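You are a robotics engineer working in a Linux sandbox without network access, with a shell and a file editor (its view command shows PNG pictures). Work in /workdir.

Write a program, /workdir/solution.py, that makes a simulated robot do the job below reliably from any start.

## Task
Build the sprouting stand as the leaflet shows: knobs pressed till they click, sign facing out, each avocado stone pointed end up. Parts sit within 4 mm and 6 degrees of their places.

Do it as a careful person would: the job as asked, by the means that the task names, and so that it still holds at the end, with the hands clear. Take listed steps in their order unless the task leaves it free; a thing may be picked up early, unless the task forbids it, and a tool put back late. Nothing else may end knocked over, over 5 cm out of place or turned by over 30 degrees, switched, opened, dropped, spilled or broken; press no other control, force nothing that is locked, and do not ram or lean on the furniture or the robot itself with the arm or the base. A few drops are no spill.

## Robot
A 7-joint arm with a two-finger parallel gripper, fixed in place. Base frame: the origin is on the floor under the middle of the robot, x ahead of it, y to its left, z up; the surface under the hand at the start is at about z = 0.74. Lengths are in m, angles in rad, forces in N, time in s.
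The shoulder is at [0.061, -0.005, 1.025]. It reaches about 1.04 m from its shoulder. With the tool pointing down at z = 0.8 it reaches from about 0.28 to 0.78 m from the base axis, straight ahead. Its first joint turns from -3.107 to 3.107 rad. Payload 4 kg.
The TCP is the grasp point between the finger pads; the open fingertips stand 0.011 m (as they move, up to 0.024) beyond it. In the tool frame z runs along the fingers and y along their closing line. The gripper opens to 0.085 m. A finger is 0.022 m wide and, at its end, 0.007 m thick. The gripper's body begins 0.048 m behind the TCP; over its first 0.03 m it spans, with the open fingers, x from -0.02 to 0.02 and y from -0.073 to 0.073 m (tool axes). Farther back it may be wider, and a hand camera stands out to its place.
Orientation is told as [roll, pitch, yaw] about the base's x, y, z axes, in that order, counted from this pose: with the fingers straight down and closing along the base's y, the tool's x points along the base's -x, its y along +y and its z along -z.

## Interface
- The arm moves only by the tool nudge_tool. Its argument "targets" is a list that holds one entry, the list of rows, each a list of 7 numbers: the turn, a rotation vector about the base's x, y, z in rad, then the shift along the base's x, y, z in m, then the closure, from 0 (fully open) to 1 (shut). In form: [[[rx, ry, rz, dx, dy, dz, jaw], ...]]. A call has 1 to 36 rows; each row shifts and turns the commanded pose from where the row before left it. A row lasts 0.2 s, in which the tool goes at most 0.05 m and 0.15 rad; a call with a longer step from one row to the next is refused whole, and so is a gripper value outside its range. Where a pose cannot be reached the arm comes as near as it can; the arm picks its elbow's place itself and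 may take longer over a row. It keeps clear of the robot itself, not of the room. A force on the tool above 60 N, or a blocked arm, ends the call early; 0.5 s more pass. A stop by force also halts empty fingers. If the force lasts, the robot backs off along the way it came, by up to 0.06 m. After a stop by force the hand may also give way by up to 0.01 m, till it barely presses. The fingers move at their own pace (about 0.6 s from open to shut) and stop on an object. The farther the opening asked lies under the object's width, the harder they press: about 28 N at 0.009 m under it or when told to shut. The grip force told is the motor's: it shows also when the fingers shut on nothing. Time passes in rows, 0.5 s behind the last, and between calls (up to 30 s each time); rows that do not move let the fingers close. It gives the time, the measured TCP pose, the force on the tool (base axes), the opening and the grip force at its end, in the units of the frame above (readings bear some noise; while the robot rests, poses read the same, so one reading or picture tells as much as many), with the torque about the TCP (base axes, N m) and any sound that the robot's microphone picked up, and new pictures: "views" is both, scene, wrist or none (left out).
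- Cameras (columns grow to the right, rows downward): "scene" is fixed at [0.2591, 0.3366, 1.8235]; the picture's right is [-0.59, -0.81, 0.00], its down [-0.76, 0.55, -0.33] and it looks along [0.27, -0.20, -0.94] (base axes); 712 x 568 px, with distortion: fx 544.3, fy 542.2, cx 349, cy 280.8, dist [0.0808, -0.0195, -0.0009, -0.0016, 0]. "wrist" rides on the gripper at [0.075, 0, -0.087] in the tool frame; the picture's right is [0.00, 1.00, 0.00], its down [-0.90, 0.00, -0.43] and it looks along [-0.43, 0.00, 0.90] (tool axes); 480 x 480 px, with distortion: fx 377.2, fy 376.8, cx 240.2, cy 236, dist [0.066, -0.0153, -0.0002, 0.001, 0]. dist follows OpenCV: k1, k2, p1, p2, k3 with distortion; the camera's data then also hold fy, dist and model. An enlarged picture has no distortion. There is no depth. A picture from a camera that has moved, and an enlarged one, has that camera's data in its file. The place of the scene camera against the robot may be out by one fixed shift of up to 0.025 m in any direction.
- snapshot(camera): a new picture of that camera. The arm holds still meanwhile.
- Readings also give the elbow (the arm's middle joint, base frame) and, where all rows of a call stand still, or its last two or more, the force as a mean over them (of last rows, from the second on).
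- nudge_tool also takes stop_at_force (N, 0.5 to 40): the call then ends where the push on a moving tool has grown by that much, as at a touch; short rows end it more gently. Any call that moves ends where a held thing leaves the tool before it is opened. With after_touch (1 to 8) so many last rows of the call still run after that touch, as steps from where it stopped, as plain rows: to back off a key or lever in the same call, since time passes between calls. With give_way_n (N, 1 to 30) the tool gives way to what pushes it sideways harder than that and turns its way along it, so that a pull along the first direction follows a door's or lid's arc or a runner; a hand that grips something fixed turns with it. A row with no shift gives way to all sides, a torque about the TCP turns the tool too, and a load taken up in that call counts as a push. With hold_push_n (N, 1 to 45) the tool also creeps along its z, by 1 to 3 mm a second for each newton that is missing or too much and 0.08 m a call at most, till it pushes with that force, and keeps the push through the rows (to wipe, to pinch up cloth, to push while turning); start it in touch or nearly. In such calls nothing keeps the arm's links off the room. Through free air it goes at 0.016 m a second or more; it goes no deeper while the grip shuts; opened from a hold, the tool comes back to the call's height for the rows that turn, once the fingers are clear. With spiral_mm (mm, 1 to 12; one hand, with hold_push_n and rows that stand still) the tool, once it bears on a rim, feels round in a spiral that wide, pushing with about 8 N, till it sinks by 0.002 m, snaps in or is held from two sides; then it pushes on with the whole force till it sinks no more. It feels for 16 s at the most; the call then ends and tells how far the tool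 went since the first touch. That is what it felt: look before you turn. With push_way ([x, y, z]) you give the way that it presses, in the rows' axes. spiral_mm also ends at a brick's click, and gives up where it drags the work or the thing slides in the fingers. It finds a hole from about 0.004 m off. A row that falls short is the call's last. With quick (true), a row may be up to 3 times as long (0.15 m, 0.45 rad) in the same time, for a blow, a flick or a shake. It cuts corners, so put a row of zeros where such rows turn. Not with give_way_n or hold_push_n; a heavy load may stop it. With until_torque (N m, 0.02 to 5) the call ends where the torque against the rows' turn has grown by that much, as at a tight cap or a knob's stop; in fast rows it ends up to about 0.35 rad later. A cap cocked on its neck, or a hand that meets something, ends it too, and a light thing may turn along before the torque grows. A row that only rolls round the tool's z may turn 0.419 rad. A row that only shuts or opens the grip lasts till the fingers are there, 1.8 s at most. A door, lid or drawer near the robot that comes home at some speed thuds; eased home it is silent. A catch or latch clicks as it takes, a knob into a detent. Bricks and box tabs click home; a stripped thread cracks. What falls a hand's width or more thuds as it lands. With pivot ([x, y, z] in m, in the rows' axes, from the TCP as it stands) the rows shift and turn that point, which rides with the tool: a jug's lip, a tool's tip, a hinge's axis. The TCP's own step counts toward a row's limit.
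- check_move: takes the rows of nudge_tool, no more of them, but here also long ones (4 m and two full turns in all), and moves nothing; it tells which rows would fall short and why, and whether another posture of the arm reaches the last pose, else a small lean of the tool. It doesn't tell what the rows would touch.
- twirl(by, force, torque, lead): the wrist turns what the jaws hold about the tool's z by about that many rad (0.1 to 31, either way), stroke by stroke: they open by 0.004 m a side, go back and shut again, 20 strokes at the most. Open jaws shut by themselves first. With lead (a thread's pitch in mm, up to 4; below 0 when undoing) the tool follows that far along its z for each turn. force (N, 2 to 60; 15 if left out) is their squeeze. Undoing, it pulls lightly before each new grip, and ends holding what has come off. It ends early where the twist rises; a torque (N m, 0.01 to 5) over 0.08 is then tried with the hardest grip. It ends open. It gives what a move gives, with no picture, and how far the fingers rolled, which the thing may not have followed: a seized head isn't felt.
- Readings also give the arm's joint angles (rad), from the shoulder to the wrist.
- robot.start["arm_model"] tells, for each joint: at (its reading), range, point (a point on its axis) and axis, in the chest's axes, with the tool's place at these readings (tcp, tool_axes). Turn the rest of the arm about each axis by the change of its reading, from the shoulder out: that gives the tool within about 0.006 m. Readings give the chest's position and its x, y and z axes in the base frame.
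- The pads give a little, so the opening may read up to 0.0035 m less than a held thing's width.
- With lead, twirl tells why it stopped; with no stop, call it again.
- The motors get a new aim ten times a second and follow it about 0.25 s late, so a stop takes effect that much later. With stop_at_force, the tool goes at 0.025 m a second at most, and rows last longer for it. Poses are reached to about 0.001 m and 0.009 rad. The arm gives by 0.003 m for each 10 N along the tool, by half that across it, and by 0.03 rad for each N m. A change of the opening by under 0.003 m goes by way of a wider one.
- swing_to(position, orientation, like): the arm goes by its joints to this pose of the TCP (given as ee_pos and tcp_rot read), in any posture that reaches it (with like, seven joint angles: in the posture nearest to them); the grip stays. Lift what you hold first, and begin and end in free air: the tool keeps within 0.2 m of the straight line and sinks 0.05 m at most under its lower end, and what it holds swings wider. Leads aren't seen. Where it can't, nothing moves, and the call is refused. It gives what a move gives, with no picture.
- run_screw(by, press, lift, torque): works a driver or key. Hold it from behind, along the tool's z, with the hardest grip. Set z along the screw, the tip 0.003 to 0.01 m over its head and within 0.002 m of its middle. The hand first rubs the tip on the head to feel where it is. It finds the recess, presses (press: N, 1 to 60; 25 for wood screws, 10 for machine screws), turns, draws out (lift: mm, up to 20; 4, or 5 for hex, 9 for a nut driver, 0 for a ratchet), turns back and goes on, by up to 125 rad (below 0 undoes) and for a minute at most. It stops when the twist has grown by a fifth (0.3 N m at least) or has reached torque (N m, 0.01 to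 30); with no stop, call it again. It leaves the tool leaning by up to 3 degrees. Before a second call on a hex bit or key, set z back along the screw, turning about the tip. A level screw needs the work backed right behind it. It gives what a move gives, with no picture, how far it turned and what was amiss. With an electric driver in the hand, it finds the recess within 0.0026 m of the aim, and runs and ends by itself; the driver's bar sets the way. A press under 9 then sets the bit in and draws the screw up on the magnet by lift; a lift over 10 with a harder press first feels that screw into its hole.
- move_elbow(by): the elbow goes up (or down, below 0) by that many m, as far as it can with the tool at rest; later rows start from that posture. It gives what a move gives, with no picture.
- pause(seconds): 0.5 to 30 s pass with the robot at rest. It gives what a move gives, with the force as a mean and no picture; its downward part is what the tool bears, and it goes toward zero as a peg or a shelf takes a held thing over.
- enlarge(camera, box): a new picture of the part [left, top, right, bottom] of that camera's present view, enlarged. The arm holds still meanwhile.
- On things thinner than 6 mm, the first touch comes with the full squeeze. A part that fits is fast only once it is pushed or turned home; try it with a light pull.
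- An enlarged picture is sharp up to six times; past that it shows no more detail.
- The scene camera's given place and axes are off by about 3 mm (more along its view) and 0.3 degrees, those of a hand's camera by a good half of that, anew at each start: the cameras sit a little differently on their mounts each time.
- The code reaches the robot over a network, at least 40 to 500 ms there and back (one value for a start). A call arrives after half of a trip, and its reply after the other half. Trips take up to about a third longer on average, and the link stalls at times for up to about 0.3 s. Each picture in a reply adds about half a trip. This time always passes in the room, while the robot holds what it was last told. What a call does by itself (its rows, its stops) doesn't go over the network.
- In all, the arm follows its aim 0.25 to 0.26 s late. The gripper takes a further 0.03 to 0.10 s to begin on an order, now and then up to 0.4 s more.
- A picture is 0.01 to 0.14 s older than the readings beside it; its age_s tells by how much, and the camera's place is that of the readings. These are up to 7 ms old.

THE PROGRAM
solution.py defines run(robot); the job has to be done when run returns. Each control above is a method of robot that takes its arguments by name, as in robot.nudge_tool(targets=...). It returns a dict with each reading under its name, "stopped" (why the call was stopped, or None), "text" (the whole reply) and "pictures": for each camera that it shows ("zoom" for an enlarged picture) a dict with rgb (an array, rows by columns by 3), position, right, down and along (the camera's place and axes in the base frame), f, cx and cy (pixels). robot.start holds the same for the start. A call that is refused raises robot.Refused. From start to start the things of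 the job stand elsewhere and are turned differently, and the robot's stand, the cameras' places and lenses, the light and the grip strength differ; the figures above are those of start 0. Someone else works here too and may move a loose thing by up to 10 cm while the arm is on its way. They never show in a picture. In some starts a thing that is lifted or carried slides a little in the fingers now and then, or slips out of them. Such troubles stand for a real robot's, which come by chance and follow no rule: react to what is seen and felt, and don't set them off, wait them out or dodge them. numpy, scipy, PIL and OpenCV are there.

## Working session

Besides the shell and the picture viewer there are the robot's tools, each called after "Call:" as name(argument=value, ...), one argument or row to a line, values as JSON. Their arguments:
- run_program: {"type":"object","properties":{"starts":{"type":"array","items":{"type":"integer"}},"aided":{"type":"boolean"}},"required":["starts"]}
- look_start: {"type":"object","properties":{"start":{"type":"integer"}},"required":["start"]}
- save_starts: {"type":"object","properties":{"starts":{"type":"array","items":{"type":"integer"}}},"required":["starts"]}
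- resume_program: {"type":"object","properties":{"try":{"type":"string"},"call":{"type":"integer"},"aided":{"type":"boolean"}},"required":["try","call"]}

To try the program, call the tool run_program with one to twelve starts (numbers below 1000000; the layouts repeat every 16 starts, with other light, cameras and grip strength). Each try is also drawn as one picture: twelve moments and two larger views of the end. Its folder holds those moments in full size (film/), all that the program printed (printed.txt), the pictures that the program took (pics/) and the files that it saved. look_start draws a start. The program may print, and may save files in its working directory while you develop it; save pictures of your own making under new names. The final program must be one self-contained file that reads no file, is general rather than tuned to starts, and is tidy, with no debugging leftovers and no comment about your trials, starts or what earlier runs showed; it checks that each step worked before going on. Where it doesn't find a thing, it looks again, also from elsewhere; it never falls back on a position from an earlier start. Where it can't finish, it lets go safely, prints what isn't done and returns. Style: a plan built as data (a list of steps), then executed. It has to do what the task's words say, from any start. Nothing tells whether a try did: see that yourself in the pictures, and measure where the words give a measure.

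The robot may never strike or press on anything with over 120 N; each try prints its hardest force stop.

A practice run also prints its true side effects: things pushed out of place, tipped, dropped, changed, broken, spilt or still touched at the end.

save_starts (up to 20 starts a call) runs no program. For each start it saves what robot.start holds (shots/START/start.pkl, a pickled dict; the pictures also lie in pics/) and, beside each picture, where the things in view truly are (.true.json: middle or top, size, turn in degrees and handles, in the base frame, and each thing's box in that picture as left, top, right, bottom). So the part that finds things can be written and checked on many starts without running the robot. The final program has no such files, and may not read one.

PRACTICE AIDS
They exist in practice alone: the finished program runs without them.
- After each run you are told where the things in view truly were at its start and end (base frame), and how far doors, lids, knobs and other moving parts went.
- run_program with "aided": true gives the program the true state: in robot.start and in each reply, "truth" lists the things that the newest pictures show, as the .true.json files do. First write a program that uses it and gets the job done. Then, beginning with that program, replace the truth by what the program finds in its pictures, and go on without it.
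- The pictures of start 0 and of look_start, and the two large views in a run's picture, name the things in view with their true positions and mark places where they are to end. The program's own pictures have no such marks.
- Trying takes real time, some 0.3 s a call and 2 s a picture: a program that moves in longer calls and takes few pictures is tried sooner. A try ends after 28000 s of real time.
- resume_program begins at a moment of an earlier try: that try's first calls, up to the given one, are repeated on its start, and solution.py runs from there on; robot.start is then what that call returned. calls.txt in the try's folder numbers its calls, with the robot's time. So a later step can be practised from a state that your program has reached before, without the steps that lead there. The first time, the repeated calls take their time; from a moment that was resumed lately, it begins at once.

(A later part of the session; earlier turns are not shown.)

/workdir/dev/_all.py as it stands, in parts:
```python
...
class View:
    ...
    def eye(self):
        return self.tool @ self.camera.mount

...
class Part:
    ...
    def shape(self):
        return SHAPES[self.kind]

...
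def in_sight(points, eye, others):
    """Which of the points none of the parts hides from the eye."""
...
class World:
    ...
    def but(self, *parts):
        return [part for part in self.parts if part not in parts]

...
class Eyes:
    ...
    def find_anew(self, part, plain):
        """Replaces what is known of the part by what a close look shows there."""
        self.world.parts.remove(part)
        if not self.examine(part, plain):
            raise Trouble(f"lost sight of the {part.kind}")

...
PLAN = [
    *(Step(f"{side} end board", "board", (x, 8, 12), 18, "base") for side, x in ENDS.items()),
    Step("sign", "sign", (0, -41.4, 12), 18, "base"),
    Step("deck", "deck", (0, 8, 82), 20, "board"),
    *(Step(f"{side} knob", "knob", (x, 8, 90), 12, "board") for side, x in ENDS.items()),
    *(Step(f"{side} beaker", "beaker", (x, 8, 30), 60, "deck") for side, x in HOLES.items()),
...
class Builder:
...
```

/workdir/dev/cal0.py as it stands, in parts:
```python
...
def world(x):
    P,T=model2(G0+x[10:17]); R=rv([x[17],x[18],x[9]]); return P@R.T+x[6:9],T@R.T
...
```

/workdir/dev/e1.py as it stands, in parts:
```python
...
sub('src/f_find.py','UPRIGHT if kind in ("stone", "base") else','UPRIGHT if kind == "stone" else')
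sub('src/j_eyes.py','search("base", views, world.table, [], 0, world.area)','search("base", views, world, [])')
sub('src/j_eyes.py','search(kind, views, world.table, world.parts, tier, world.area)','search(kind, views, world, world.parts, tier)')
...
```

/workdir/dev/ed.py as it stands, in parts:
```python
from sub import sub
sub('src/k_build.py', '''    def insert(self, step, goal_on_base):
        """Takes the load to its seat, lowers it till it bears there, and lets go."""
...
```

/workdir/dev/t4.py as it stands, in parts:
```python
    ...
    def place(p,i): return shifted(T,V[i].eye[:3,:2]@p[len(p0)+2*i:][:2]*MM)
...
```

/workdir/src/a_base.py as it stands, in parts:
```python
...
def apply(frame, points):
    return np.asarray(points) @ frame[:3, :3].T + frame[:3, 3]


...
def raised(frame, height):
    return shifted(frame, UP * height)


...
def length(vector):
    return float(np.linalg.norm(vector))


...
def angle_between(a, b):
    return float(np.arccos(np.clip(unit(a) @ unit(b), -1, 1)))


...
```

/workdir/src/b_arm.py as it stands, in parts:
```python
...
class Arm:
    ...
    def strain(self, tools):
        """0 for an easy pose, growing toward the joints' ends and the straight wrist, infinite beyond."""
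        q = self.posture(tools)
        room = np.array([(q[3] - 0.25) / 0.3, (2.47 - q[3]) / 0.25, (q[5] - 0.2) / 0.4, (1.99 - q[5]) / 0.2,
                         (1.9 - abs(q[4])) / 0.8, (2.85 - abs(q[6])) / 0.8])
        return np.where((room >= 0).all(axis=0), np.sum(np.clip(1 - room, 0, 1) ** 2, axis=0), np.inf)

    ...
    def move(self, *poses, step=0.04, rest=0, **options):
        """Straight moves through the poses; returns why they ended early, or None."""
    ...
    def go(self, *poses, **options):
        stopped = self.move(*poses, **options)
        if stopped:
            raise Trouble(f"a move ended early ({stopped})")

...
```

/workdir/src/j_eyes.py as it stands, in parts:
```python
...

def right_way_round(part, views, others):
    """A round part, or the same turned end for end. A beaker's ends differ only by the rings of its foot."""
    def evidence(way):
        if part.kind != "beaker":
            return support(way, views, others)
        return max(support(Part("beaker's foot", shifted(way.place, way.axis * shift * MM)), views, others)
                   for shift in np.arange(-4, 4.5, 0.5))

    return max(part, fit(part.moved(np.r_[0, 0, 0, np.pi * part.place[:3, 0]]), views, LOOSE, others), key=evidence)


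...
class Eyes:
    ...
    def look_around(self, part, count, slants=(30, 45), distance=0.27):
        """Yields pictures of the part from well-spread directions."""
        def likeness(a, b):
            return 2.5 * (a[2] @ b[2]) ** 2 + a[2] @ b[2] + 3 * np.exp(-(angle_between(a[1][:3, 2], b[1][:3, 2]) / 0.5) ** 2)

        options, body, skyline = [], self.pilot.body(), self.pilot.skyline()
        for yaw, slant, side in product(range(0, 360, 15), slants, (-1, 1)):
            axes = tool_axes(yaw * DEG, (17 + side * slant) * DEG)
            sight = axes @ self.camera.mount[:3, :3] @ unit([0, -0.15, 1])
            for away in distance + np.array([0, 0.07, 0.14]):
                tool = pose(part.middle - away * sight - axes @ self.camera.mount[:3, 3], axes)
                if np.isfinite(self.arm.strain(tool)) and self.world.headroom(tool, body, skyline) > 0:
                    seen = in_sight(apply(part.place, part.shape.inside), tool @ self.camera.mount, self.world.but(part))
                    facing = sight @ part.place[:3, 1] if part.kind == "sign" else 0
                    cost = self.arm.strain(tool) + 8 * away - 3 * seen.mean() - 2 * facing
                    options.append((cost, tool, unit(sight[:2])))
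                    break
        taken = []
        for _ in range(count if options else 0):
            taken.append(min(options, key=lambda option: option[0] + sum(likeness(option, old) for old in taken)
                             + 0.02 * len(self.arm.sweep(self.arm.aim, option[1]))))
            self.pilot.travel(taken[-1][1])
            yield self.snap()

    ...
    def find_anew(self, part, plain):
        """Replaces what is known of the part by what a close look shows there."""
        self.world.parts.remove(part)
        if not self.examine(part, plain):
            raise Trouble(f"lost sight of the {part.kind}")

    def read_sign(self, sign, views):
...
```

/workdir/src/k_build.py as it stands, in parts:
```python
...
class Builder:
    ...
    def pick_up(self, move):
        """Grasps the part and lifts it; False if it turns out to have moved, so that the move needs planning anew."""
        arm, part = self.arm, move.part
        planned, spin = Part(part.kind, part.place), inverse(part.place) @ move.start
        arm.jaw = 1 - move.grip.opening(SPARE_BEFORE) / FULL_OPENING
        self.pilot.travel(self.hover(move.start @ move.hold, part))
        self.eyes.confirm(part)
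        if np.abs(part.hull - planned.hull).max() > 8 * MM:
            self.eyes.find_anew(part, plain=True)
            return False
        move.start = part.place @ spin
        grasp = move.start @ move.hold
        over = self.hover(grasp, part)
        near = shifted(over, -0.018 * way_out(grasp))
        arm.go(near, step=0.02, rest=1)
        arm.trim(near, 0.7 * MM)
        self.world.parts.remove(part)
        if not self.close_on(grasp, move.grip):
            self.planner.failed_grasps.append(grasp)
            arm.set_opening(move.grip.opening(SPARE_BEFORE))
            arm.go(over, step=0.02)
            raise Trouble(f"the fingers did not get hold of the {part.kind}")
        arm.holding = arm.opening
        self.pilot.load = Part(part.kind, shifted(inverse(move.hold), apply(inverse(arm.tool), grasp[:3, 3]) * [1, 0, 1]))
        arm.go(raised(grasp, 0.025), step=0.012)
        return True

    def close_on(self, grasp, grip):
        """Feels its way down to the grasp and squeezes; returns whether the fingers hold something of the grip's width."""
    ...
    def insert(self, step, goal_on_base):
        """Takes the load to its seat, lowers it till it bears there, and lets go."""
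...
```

View /tmp/c142.png

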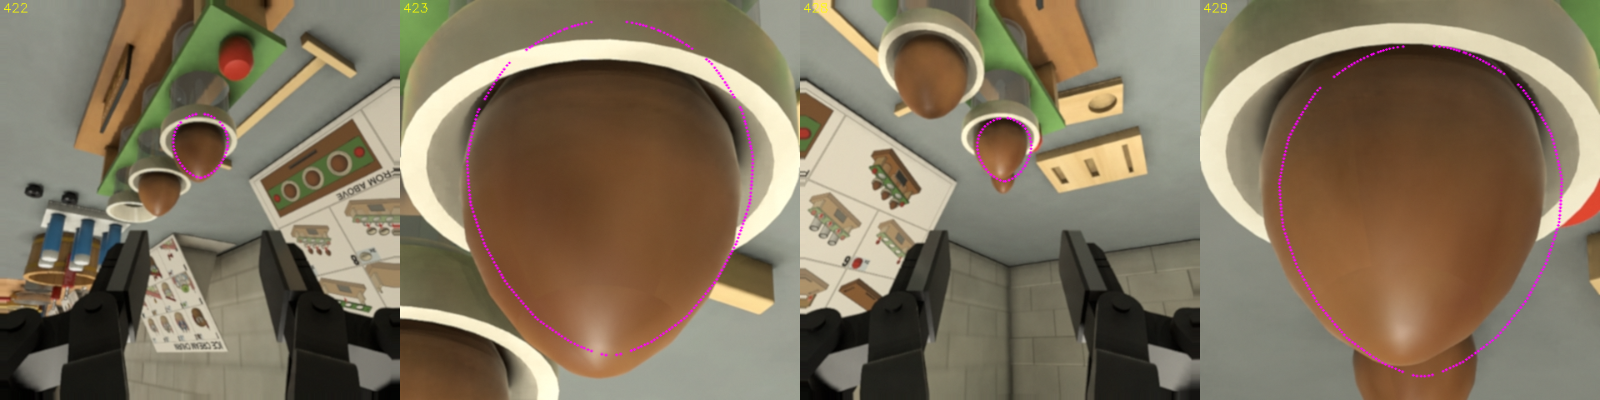

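```bash
cd /workdir; export OMP_NUM_THREADS=1 OPENBLAS_NUM_THREADS=1; python - <<'E'
import sys; sys.path.insert(0,'dev'); from sub import sub
sub('src/j_eyes.py','''                    seen = in_sight(apply(part.place, part.shape.inside), tool @ self.camera.mount, self.world.but(part))
                    facing = sight @ part.place[:3, 1] if part.kind == "sign" else 0
                    cost = self.arm.strain(tool) + 8 * away - 3 * seen.mean() - 2 * facing
''','''                    eye, others = tool @ self.camera.mount, self.world.but(part)
                    seen = in_sight(apply(part.place, part.shape.inside), eye, others)
                    merged = any(other.kind == part.kind == "stone" and in_line(part, other, eye) for other in others)
                    facing = sight @ part.place[:3, 1] if part.kind == "sign" else 0
                    cost = self.arm.strain(tool) + 8 * away - 3 * seen.mean() + 3 * merged - 2 * facing
''')
sub('src/j_eyes.py','''def right_way_round(''','''def in_line(part, other, eye):
    """Whether the two parts may overlap as this eye sees them."""
    rays = part.middle - eye[:3, 3], other.middle - eye[:3, 3]
    return angle_between(*rays) < part.shape.radius / length(rays[0]) + other.shape.radius / length(rays[1])


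def right_way_round(''')
sub('src/k_build.py','''        self.world.parts.remove(part)
        if not self.close_on(grasp, move.grip):
            self.planner.failed_grasps.append(grasp)
''','''        self.world.parts.remove(part)
        self.planner.failed_grasps.append(grasp)  # till the lift has proved it
        if not self.close_on(grasp, move.grip):
''')
sub('src/k_build.py','''        arm.go(raised(grasp, 0.025), step=0.012)
        return True
''','''        arm.go(raised(grasp, 0.025), step=0.012)
        self.planner.failed_grasps.pop()
        return True
''')
E
grep -n "def angle_between" -A3 src/a_base.py; grep -n "self.radius" src/c_shapes.py; cat src/b_arm.py src/i_pilot.py; grep -v support runs/031_start143/out.txt | sed -n '/work_on middle stone/,$p' | cut -c1-170 | head -50;  grep -v support runs/031_start146/out.txt | sed -n '/work_on sign/,/work_on deck/p' | cut -c1-170
```

```text
90:def angle_between(a, b):
91-    return float(np.arccos(np.clip(unit(a) @ unit(b), -1, 1)))
92-
93-
86:        self.radius = np.linalg.norm(self.hull - self.middle, axis=1).max()

# ---------------------------------------------------------------- arm

FULL_OPENING = 0.0852
PAD_HALF_WIDTH = 0.011
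OUT_OF_REACH = "out of reach"


def fingertip(opening):
    """How far the fingertips stand beyond the TCP at this opening."""
    return 0.011 + 0.93 * (np.sqrt(0.0572 ** 2 - (opening / 2 - 0.005) ** 2) - 0.0431)


class Arm:
    """Motion, readings and the elbow-up kinematics that the planning relies on."""

    def __init__(self, robot):
        self.robot = robot
        model = robot.start["arm_model"]
        joints = np.array(model["point"])
        self.shoulder = joints[1] + robot.start["chest position"]
        self.upper_arm = length(joints[3] - joints[1])
        self.forearm = length(joints[5] - joints[3])
        self.hand_length = length(np.array(model["tcp"]) - joints[5])
        self.jaw = 0.0
        self.holding = None  # the opening at which the fingers took hold of something
        self.clicks = 0
        self.read(robot.start)
        self.aim = self.tool.copy()

    def read(self, reply):
        self.reply = reply
        self.tool = pose(reply["ee_pos"], Rotation.from_euler("xyz", reply["tcp_rot"]).as_matrix() @ FINGERS_DOWN)
        self.opening = reply["grip_width"]
        self.clicks += any(sound in str(reply.get("heard")) for sound in ("snap", "click"))
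        return reply

    def wrist(self, tools):
        return tools[..., :3, 3] - self.hand_length * tools[..., :3, 2]

    def posture(self, tools):
        """The seven joint angles for a pose, or an array of poses, with the elbow straight up; NaN out of reach."""
        reach = self.wrist(tools) - self.shoulder
        a, b, d = self.upper_arm, self.forearm, np.linalg.norm(reach, axis=-1)
        bend = (d * d - a * a - b * b) / (2 * a * b)
        q1, q4 = np.arctan2(reach[..., 1], reach[..., 0]), np.arccos(np.where(np.abs(bend) < 1, bend, np.nan))
        q2 = np.arccos(reach[..., 2] / d) - np.arctan2(b * np.sin(q4), a + b * np.cos(q4))
        c1, s1, c, s = np.cos(q1), np.sin(q1), np.cos(q2 + q4), np.sin(q2 + q4)
        forearm = np.array([[c1 * c, s1 * c, -s], [-s1, c1, 0 * s], [c1 * s, s1 * s, c]])
        m = np.einsum("ij...,...jk->ik...", forearm, tools[..., :3, :3])
        return np.array([q1, q2, 0 * q1, q4, -np.arctan2(m[1, 2], m[0, 2]),
                         np.arccos(np.clip(m[2, 2], -1, 1)), np.arctan2(m[2, 1], m[2, 0])])

    def strain(self, tools):
        """0 for an easy pose, growing toward the joints' ends and the straight wrist, infinite beyond."""
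        q = self.posture(tools)
        room = np.array([(q[3] - 0.25) / 0.3, (2.47 - q[3]) / 0.25, (q[5] - 0.2) / 0.4, (1.99 - q[5]) / 0.2,
                         (1.9 - abs(q[4])) / 0.8, (2.85 - abs(q[6])) / 0.8])
        return np.where((room >= 0).all(axis=0), np.sum(np.clip(1 - room, 0, 1) ** 2, axis=0), np.inf)

    def within_reach(self, tool):
        """This pose, drawn toward the robot if the arm is too short for it."""
        reach = self.wrist(tool) - self.shoulder
        most = np.sqrt(max((self.upper_arm + self.forearm - 0.005) ** 2 - reach[2] ** 2, 0))
        return shifted(tool, -unit(reach * [1, 1, 0]) * max(length(reach[:2]) - most, 0))

    def rows_through(self, poses, step):
        rows, last = [], self.aim
        for goal in poses:
            shift, spin = goal[:3, 3] - last[:3, 3], turn_of(goal[:3, :3] @ last[:3, :3].T)
            count = max(1, int(np.ceil(max(length(shift) / step, length(spin) / min(0.14, 4 * step)))))
            rows += [[*(spin / count).tolist(), *(shift / count).tolist(), self.jaw]] * count
            last = goal
        return rows

    def rest_rows(self, count):
        return [[0.0] * 6 + [self.jaw]] * count

    def send(self, rows, **options):
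        """One call; returns why it ended early, or None."""
        reply = self.read(self.robot.nudge_tool(targets=[rows], **options))
        stopped = reply["stopped"] or (OUT_OF_REACH if OUT_OF_REACH in reply["text"] else None)
        if stopped:
            self.aim = self.tool.copy()
        if self.holding and self.opening < max(self.holding - 7 * MM, self.holding / 2):
            self.holding = None
            raise Dropped("the part left the fingers")
        return stopped

    def move(self, *poses, step=0.04, rest=0, **options):
        """Straight moves through the poses; returns why they ended early, or None."""
        rows = self.rows_through(poses, step) + self.rest_rows(rest)
        self.aim = poses[-1].copy()
        for first in range(0, len(rows), 36):
            stopped = self.send(rows[first:first + 36], **options)
            if stopped:
                return stopped
        return None

    def go(self, *poses, **options):
        stopped = self.move(*poses, **options)
        if stopped:
            raise Trouble(f"a move ended early ({stopped})")

    def glide(self, *poses, step=0.048):
        """Goes through free air, as nearly through the poses as the arm can, and keeps the elbow up."""
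        for stretch in np.array_split(poses, 1 + len(poses) // 16):
            stopped = self.move(*stretch, step=step, rest=2)
            if stopped not in (None, OUT_OF_REACH):
                raise Trouble(f"a move ended early ({stopped})")
            q1, q2 = self.posture(self.tool)[:2]
            elbow = self.shoulder + self.upper_arm * np.r_[np.cos(q1) * np.sin(q2), np.sin(q1) * np.sin(q2), np.cos(q2)]
            if length(elbow - self.reply["elbow"]) > 0.1:
                self.read(self.robot.move_elbow(by=0.3))

    def trim(self, goal, tolerance=0.5 * MM):
        """Works off the landing error that the readings show."""
        for _ in range(4):
            miss, twist = goal[:3, 3] - self.tool[:3, 3], turn_of(goal[:3, :3] @ self.tool[:3, :3].T)
            if length(miss * [1, 1, 0.5]) < tolerance and length(twist) < 0.007:
                break
            self.send([[*(twist * (length(twist) > 0.007)).tolist(), *(0.8 * miss).tolist(), self.jaw]]
                      + self.rest_rows(2))
        self.aim = goal.copy()

    def set_opening(self, opening, rest=1):
        self.jaw = float(np.clip(1 - opening / FULL_OPENING, 0, 1))
        return self.send(self.rest_rows(1 + rest))

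    def swing(self, goal):
        """Goes to the goal by the joints, into the elbow-up posture; returns whether the arm found a way."""
        angles = Rotation.from_matrix(goal[:3, :3] @ FINGERS_DOWN).as_euler("xyz")
        try:
            self.read(self.robot.swing_to(position=goal[:3, 3].tolist(), orientation=angles.tolist(),
                                          like=self.posture(goal).tolist()))
        except self.robot.Refused:
            return False
        self.aim = self.tool.copy()
        return True

    def route(self, start, end):
        """The sweep from start to end, held more upright on the way if the wrist would else be too straight or bent."""
        def risk(path):
            q = self.posture(np.array(path))
            return np.sum((q[5] < 0.5) | (q[5] > 1.99) | (abs(q[4]) > 1.5))

        return min((self.sweep(start, end, upright) for upright in (0, 0.5, 1)), key=risk)

    def sweep(self, start, end, upright=0.0):
        """Poses from start to end: the wrist goes round the shoulder, and the last joint stays in its range."""
        ends = [self.wrist(tool) - self.shoulder for tool in (start, end)]
        radii = [np.hypot(w[0], w[1]) for w in ends]
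        bearings = [np.arctan2(w[1], w[0]) for w in ends]
        leans = [turn_of(aligning(-UP, tool[:3, 2])) for tool in (start, end)]
        yaws = [b + wrap(heading(turn(-lean) @ tool[:3, :3]) - b)
                for b, lean, tool in zip(bearings, leans, (start, end))]
        leans = [about_z(-yaw) @ lean for yaw, lean in zip(yaws, leans)]
        count = 1 + int(max(length(end[:3, 3] - start[:3, 3]) / 0.035, abs(yaws[1] - yaws[0]) / 0.12,
                            length(leans[1] - leans[0]) / 0.1))
        poses = []
        for share in np.arange(1, count + 1) / count:
            def mix(pair):
                return pair[0] + share * (pair[1] - pair[0])
            lean = mix(leans) * (1 - upright * min(1, 4 * share, 4 - 4 * share))
            axes = about_z(mix(yaws)) @ turn(lean) @ np.diag([1.0, -1.0, -1.0])
            wrist = self.shoulder + [mix(radii) * np.cos(mix(bearings)), mix(radii) * np.sin(mix(bearings)), 0]
            position = wrist + self.hand_length * axes[:, 2]
            position[2] = mix([start[2, 3], end[2, 3]])
            poses.append(pose(position, axes))
        return poses


# ---------------------------------------------------------------- getting about

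HAND_MARGIN, LOAD_MARGIN = 0.035, 0.02
DETOURS = [(0, 0), *product((-0.06, -0.1, -0.15, -0.2), (0, 0.025, -0.025))]


class Pilot:
    """Takes the hand and its load, a part whose place is in the tool's frame, over all that is on the table."""

    def __init__(self, arm, world):
        self.arm, self.world = arm, world
        self.load = None

    def body(self):
        points = [hand_points(round(self.arm.opening, 3))[::3], HAND_CORNERS]
        if self.load:
            points += [self.load.hull, apply(self.load.place, self.load.shape.skin)]
        return np.vstack(points)

    def skyline(self):
        return self.world.skyline(LOAD_MARGIN if self.load else HAND_MARGIN)

    def travel(self, goal):
        for _ in range(3):
            self.head_for(goal)
            if np.abs(apply(self.arm.tool, HAND_CORNERS) - apply(goal, HAND_CORNERS)).max() < 0.025:
                return
        raise Trouble("the arm did not get there")

    def head_for(self, goal):
        """Goes toward the goal as far as the arm follows."""
        arm, path, step = self.arm, self.course(goal), 0.035 if self.load else 0.048
        if path[0][2, 3] > arm.aim[2, 3] + 0.005:
            arm.glide(path[0], step=step)
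        if path[-1][2, 3] > goal[2, 3] + 0.005:
            arm.glide(*path[1:], step=step)
            arm.glide(goal, step=0.025)
        else:
            arm.glide(*path[1:-1], goal, step=step)

    def course(self, goal):
        """Poses from over here to over the goal. A load is drawn back and taken round tall things, if it can be."""
        arm, world, body = self.arm, self.world, self.body()
        for tallest in (0.1, 0.15, 0.2) if self.load else ():
            skyline = world.skyline(LOAD_MARGIN, tallest)
            for via in (shifted(arm.aim, [*detour, 0]) for detour in DETOURS):
                path = self.clearing([arm.aim, *arm.route(arm.aim, via)[:-1], via, *arm.route(via, goal)], skyline)
                gaps = np.array([world.gap(apply(tool, body)) for tool in path])
                gone = np.array([length((tool - arm.aim)[:2, 3]) for tool in path])
                if (gaps > np.minimum(0.9 * LOAD_MARGIN, gaps[0] + 0.2 * gone - CELL)).all() and arm.strain(via) < np.inf:
                    return path
        return self.clearing([arm.aim, *arm.route(arm.aim, goal)], self.skyline())

    def clearing(self, path, skyline):
        """The path, raised where it has to be to clear the skyline. A load is carried low."""
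        levels, body = np.array([tool[2, 3] for tool in path]), self.body()
        needs = levels - [self.world.headroom(tool, body, skyline) for tool in path]
        least = np.r_[levels[0], np.full(len(path) - 2, levels.min()), levels[-1]] if self.load else levels
        least = np.maximum(least, ndimage.maximum_filter1d(needs, 3))
        least = np.minimum(np.maximum.accumulate(least), np.maximum.accumulate(least[::-1])[::-1])
        order = np.arange(len(path))
        heights = (least - 0.035 * np.abs(order[:, None] - order)).max(axis=1)
        return [self.arm.within_reach(raised(tool, rise)) for tool, rise in zip(path, heights - levels)]
[320] work_on middle stone
[320] pick_up Move(1.7 stone(409.8,375.5,764.3 y-0.0 t0.0) w38 lean0)
[324]    search stone 0 0.31@469,338,765t0 0.1s
[324]   relocate stone(409.8,375.5,764.3 y-0.0 t0.0) [v324] [] -> True stone(469.0,337.8,763.6 y-0.0 t0.0) 0.2s
[324] examine stone(469.0,337.8,763.6 y-0.0 t0.0) True
[328] work_on middle stone
[328] pick_up Move(1.7 stone(467.2,338.9,763.6 y-0.0 t0.0) w38 lean0)
[332]   relocate stone(467.2,338.9,763.6 y-0.0 t0.0) [v332] [] -> True stone(468.7,337.8,760.4 y-0.0 t0.0) 0.0s
[339] middle stone: the fingers did not get hold of the stone
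[339] free_hand 
[341] survey [board(576.1,346.9,797.1 y-88.7 t0.0) board(576.1,346.9,806.1 y-88.7 t0.0) board(576.1,346.9,815.1 y-88.7 t0.0)..]
[367] review [v346 v348 v350..]
[367]   relocate base(570.8,226.8,755.1 y-88.7 t0.0) [v346 v348 v350..] -> True base(570.9,226.1,755.1 y-88.9 t0.0) 1.9s
[367] find_all [v346 v348 v350..] # False [board(576.1,346.9,797.1 y-88.7 t0.0) board(576.1,346.9,806.1 y-88.7 t0.0) board(576.1,346.9,815.1 y-88.7 t0.0)..]
[367]    search stone 0 0.32@468,337,761t0 0.8s
[367]    search stone 1 0.48@466,338,758t99 0.19@752,175,773t116 0.19@522,198,851t117 3.9s
[367] examine stone(466.0,337.8,757.7 y-2.1 t98.9) False
[374]    search stone 0 0.22@468,337,765t0 0.5s
[374]    search stone 1 0.59@466,338,757t91 0.09@486,357,791t176 2.3s
[374]    search stone 2 0.60@466,338,757t88 3.7s
[374] work_on middle stone
[374] pick_up Move(2.0 stone(637.0,422.3,768.1 y-0.0 t0.0) w38 lean5)
[377]   relocate stone(637.0,422.3,768.1 y-0.0 t0.0) [v377] [] -> True stone(637.2,422.4,767.7 y0.0 t0.0) 0.0s
[383] insert middle stone [  0.   8. 118.]
[386]   relocate base(570.9,226.1,755.1 y-88.9 t0.0) [v386] [stone(579.7,226.1,914.1 y166.2 t0.3)] -> True base(571.5,226.0,755.1 y-89.0 t0.0) 0.3s
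[386]   aim_at middle stone [579.5 226.2 858.1] v386 -> [580.4 228.3 858.1]  0.0s
[401]   inspect stone(579.8,228.6,881.1 y166.2 t0.3) middle stone -> None stone(580.0,228.8,881.3 y166.2 t0.9) 0.4s
[401] work_on left stone
[401] pick_up Move(4.1 stone(777.3,560.7,765.2 y-0.0 t0.0) w38 lean38)
[406]    search stone 0 0.09@778,575,765t0 0.1s
[406]   relocate stone(777.3,560.7,765.2 y-0.0 t0.0) [v406] [] -> False  0.3s
[408]    search stone 0 0.09@776,576,763t0 0.1s
[408]   relocate stone(777.3,560.7,765.2 y-0.0 t0.0) [v408] [] -> False  0.2s
[410]   relocate stone(777.3,560.7,765.2 y-0.0 t0.0) [v410] [] -> True stone(777.6,561.4,763.2 y-0.0 t0.0) 0.0s
[417] insert left stone [-72.   8. 118.]
[420]   relocate base(571.5,226.0,755.1 y-89.0 t0.0) [v420] [stone(579.4,298.3,913.0 y165.8 t9.2)] -> True base(571.1,226.0,755.1 y-88.9 t0.0) 0.2s
[420]   aim_at left stone [577.6 298.2 858.1] v420 -> [578.  300.1 858.1]  0.0s
[435]   inspect stone(578.0,300.4,881.1 y166.3 t0.3) left stone -> None stone(578.6,300.1,881.4 y166.3 t8.8) 0.3s
[435] work_on left stone
[435] pick_up Move(2.1 stone(578.6,300.1,881.4 y166.3 t8.8) w38 lean0)
[439]   relocate stone(578.6,300.1,881.4 y166.3 t8.8) [v439] [] -> True stone(578.3,300.3,880.9 y165.7 t8.8) 0.0s
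[445] insert left stone [-72.   8. 118.]
[449]   relocate base(571.1,226.0,755.1 y-88.9 t0.0) [v449] [stone(577.8,298.9,916.5 y-179.1 t0.2)] -> True base(571.2,226.2,755.1 y-89.0 t0.0) 0.2s
[449]   aim_at left stone [577.9 298.3 858.1] v449 -> [578.4 300.3 858.1]  0.0s
[465]   inspect stone(577.6,300.3,881.1 y-179.1 t0.2) left stone -> None stone(578.1,300.4,881.4 y-179.1 t1.3) 0.3s
[465] work_on right stone
[465] pick_up Move(4.9 stone(466.3,338.1,757.3 y105.9 t88.3) w38 lean56)
[468]   relocate stone(466.3,338.1,757.3 y105.9 t88.3) [v468] [] -> True stone(466.7,338.5,757.6 y104.5 t88.3) 0.0s
[473] insert right stone [ 72.   8. 118.]
[479]   relocate base(571.2,226.2,755.1 y-89.0 t0.0) [v479] [stone(579.7,155.1,914.4 y105.9 t0.1)] -> True base(570.8,226.8,755.1 y-88.9 t0.0) 0.2s
[100] work_on sign
[100] sign: found no way to take hold of it
[100] free_hand 
[102] survey [board(565.8,411.3,796.6 y-92.1 t0.0) board(565.8,411.3,805.6 y-92.1 t0.0) board(565.8,411.3,814.6 y-92.1 t0.0)..]
[127] review [v106 v108 v110..]
[127]   relocate base(553.4,291.6,754.6 y-92.1 t0.0) [v106 v108 v110..] -> True base(553.3,291.8,754.6 y-92.0 t0.0) 0.4s
[127] find_all [v106 v108 v110..] # False [board(565.8,411.3,796.6 y-92.1 t0.0) board(565.8,411.3,805.6 y-92.1 t0.0) board(565.8,411.3,814.6 y-92.1 t0.0)..]
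[127]    search sign 0 0.46@415,639,774t0 0.30@407,626,774t0 0.13@474,-331,774t0 0.13@485,-317,774t0 0.11@476,-326,774t0 0.8s
[127] examine sign(414.9,639.3,774.3 y-122.6 t1.4) False
[136]    search sign 0 0.45@416,639,774t0 0.21@405,622,774t0 0.14@405,649,774t0 0.6s
[136]    search sign 1 0.27@416,638,769t1 0.18@425,656,769t2 0.17@407,622,771t8 0.16@421,634,780t1 0.15@412,640,781t1 1.4s
[136]    search sign 2 0.22@413,638,777t139 0.20@420,635,780t167 0.17@415,639,766t14 0.17@416,629,777t90 0.16@416,637,796t17 3.1s
[136]   read_sign sign(415.8,639.0,773.7 y-123.0 t0.5) [v130 v134 v136] -> 0.90  0.1s
[136] work_on sign
[136] pick_up Move(1.0 sign(415.8,639.0,773.7 y-123.0 t0.5) w4 lean10)
[139]   relocate sign(415.8,639.0,773.7 y-123.0 t0.5) [v139] [] -> True sign(415.5,638.9,773.7 y-122.6 t0.5) 0.0s
[145] insert sign [ -0.  -41.4  12. ]
[149]   relocate base(553.3,291.8,754.6 y-92.0 t0.0) [v149] [sign(513.1,292.9,817.9 y-92.2 t0.1)] -> True base(553.7,291.8,754.6 y-91.9 t0.0) 0.1s
[149]   aim_at sign [512.3 293.2 751.6] v149 -> [512.3 293.2 751.6]  0.0s
[162]   read_sign sign(512.3,294.3,780.7 y-91.6 t0.5) [v156 v162] -> 0.89  0.0s
[162]   inspect sign(512.2,293.7,780.6 y-91.7 t0.2) sign -> None sign(512.3,294.3,780.7 y-91.6 t0.5) 0.3s
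[162] work_on deck
```

```bash
cd /workdir; python - <<'E'
import sys; sys.path.insert(0,'dev'); from sub import sub
sub('src/k_build.py','''            self.eyes.find_anew(part, plain=True)
''','''            self.eyes.find_anew(part, plain=part.kind != "stone")  # which may have toppled
''')
E
cat dev/drop.py dev/dropall.py dev/dropsmall.py; cat dev/spy.py; cat dev/mk.sh; ls runs | sed 's/_start.*//' | uniq -c | tr '\n' ' '; df -h /workdir | tail -1; du -sh runs
```

```text
# ---- dev: let go of parts on the way, to practise finding them again
BUDGET=2600
_rng=[None]; _todo={}; _now=[False]
_ins=Builder.insert
def _ins2(s,step,g):
    if _rng[0] is None:
        _rng[0]=np.random.default_rng(int(abs(s.world.base.middle[0])*1e7)%100000)
        for k in DROP_KINDS: c=[x for x in PLAN if x.kind==k]; _todo[c[_rng[0].integers(len(c))]]=1
    _now[0]=bool(_todo.pop(step,0))
    return _ins(s,step,g)
Builder.insert=_ins2
_gl=Arm.glide
def _gl2(s,*poses,step=0.048):
    if _now[0] and len(poses)>1:
        _now[0]=False; n=max(1,int(len(poses)*_rng[0].random()**1.5*0.9))
        poses=list(poses[:n+1])
        if _rng[0].random()<globals().get('TILT',0):
            last=raised(poses[-1],0.025); tilt=[last@pose(rotation=about_y(a*DEG)) for a in (_rng[0].uniform(-50,-25),-25,25)]
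            tilt=[t for t in tilt if np.isfinite(s.strain(t))]
            if tilt: s.move(*poses,last,tilt[0],step=step); poses=[tilt[0],tilt[0],tilt[0]]
        rows=s.rows_through(poses,step); jaw=float(np.clip(1-(s.opening+0.014)/FULL_OPENING,0,1))
        rows=[r[:6]+[jaw if i>=len(rows)-3 else r[6]] for i,r in enumerate(rows)]
        print('DEVDROP',n,len(poses)); s.send(rows[:36]); s.aim=s.tool.copy(); s.jaw=jaw; s.holding=None
        raise Dropped('the part left the fingers')
    return _gl(s,*poses,step=step)
Arm.glide=_gl2
DROP_KINDS=('board','sign','deck','knob','beaker','collar','stone')
DROP_KINDS=('knob','beaker','collar','stone')
TILT=0.8


# ================================================================ development harness
cv2.setNumThreads(1)
import pickle as _pickle, sys as _sys, io as _io, time as _time, traceback as _tb
class _Spy:
    def __init__(s, robot, hide):
        s.r = robot; s.hide = hide; s.Refused = robot.Refused; s.log = []; s.out = []
        s.start = s.keep('start', {}, robot.start)
    def keep(s, name, kw, r):
        e = {k: v for k, v in r.items() if k not in ('pictures', 'text')}
        e['call'] = name; e['kw'] = kw; e['cpu'] = _time.process_time()
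        e['pictures'] = {k: {a: b for a, b in v.items() if a != 'rgb'} for k, v in (r.get('pictures') or {}).items()}
        e['text'] = '\n'.join(l for l in r['text'].split('\n') if not l.startswith('truth'))
        s.log.append(e); s.truth = r.get('truth')
        return {k: v for k, v in r.items() if not (s.hide and k == 'truth')}
    def __getattr__(s, name):
        def f(**kw):
            if _time.process_time() > globals().get('BUDGET', 1500): raise RuntimeError('dev budget used up')
            try: r = getattr(s.r, name)(**kw)
            except s.Refused as e:
                s.log.append(dict(call=name, kw=kw, refused=str(e), pictures={})); raise
            return s.keep(name, kw, r)
        return f
_inner = run
def run(robot):
    global print, SPY
    spy = SPY = _Spy(robot, globals().get('HIDE', True))
    import builtins
    def print(*a, **k):
        b = _io.StringIO(); builtins.print(*a, file=b, **k); spy.out.append((len(spy.log) - 1, b.getvalue()))
    try: _inner(spy)
    except Exception: print(_tb.format_exc())
    finally:
        _pickle.dump(dict(log=spy.log, out=spy.out, notes=globals().get('NOTES')), open('log.pkl', 'wb'))
        open('out.txt', 'w').write(''.join(f'[{n}] {t}' for n, t in spy.out))
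        import resource; builtins.print((spy.out[-1][1][-200:].strip() if spy.out else ''),resource.getrusage(0).ru_maxrss//1024,'MB')
#!/bin/bash
cd /workdir
if [ "$1" = final ]; then cat src/*.py > solution.py; else cat src/*.py dev/trace.py "$@" dev/spy.py > solution.py; fi
python -m py_compile solution.py && wc -l solution.py
      1 002       1 003       1 004       1 005       1 006       1 007       1 008       4 009      12 010       1 011       1 012       1 013       4 014      12 015       1 016       4 017       4 018       4 019       1 020       4 021       4 022       4 023       6 024      12 025      12 026      12 027      12 028      12 029      12 030      12 031 /dev/vda        252G  3.7G   78G   5% /
2.3G	runs
```

```bash
cd /workdir; cat > dev/dropbig.py <<'E'
DROP_KINDS=('board','board','sign','deck')
EARLY=2.5
del PLAN[4:]
Builder.look_over_stand=lambda s: True
E
sed -i "s/_rng\[0\].random()\*\*1.5/_rng[0].random()**globals().get('EARLY',1.5)/" dev/drop.py; dev/mk.sh dev/drop.py dev/dropbig.py
```

```text
2125 solution.py
```

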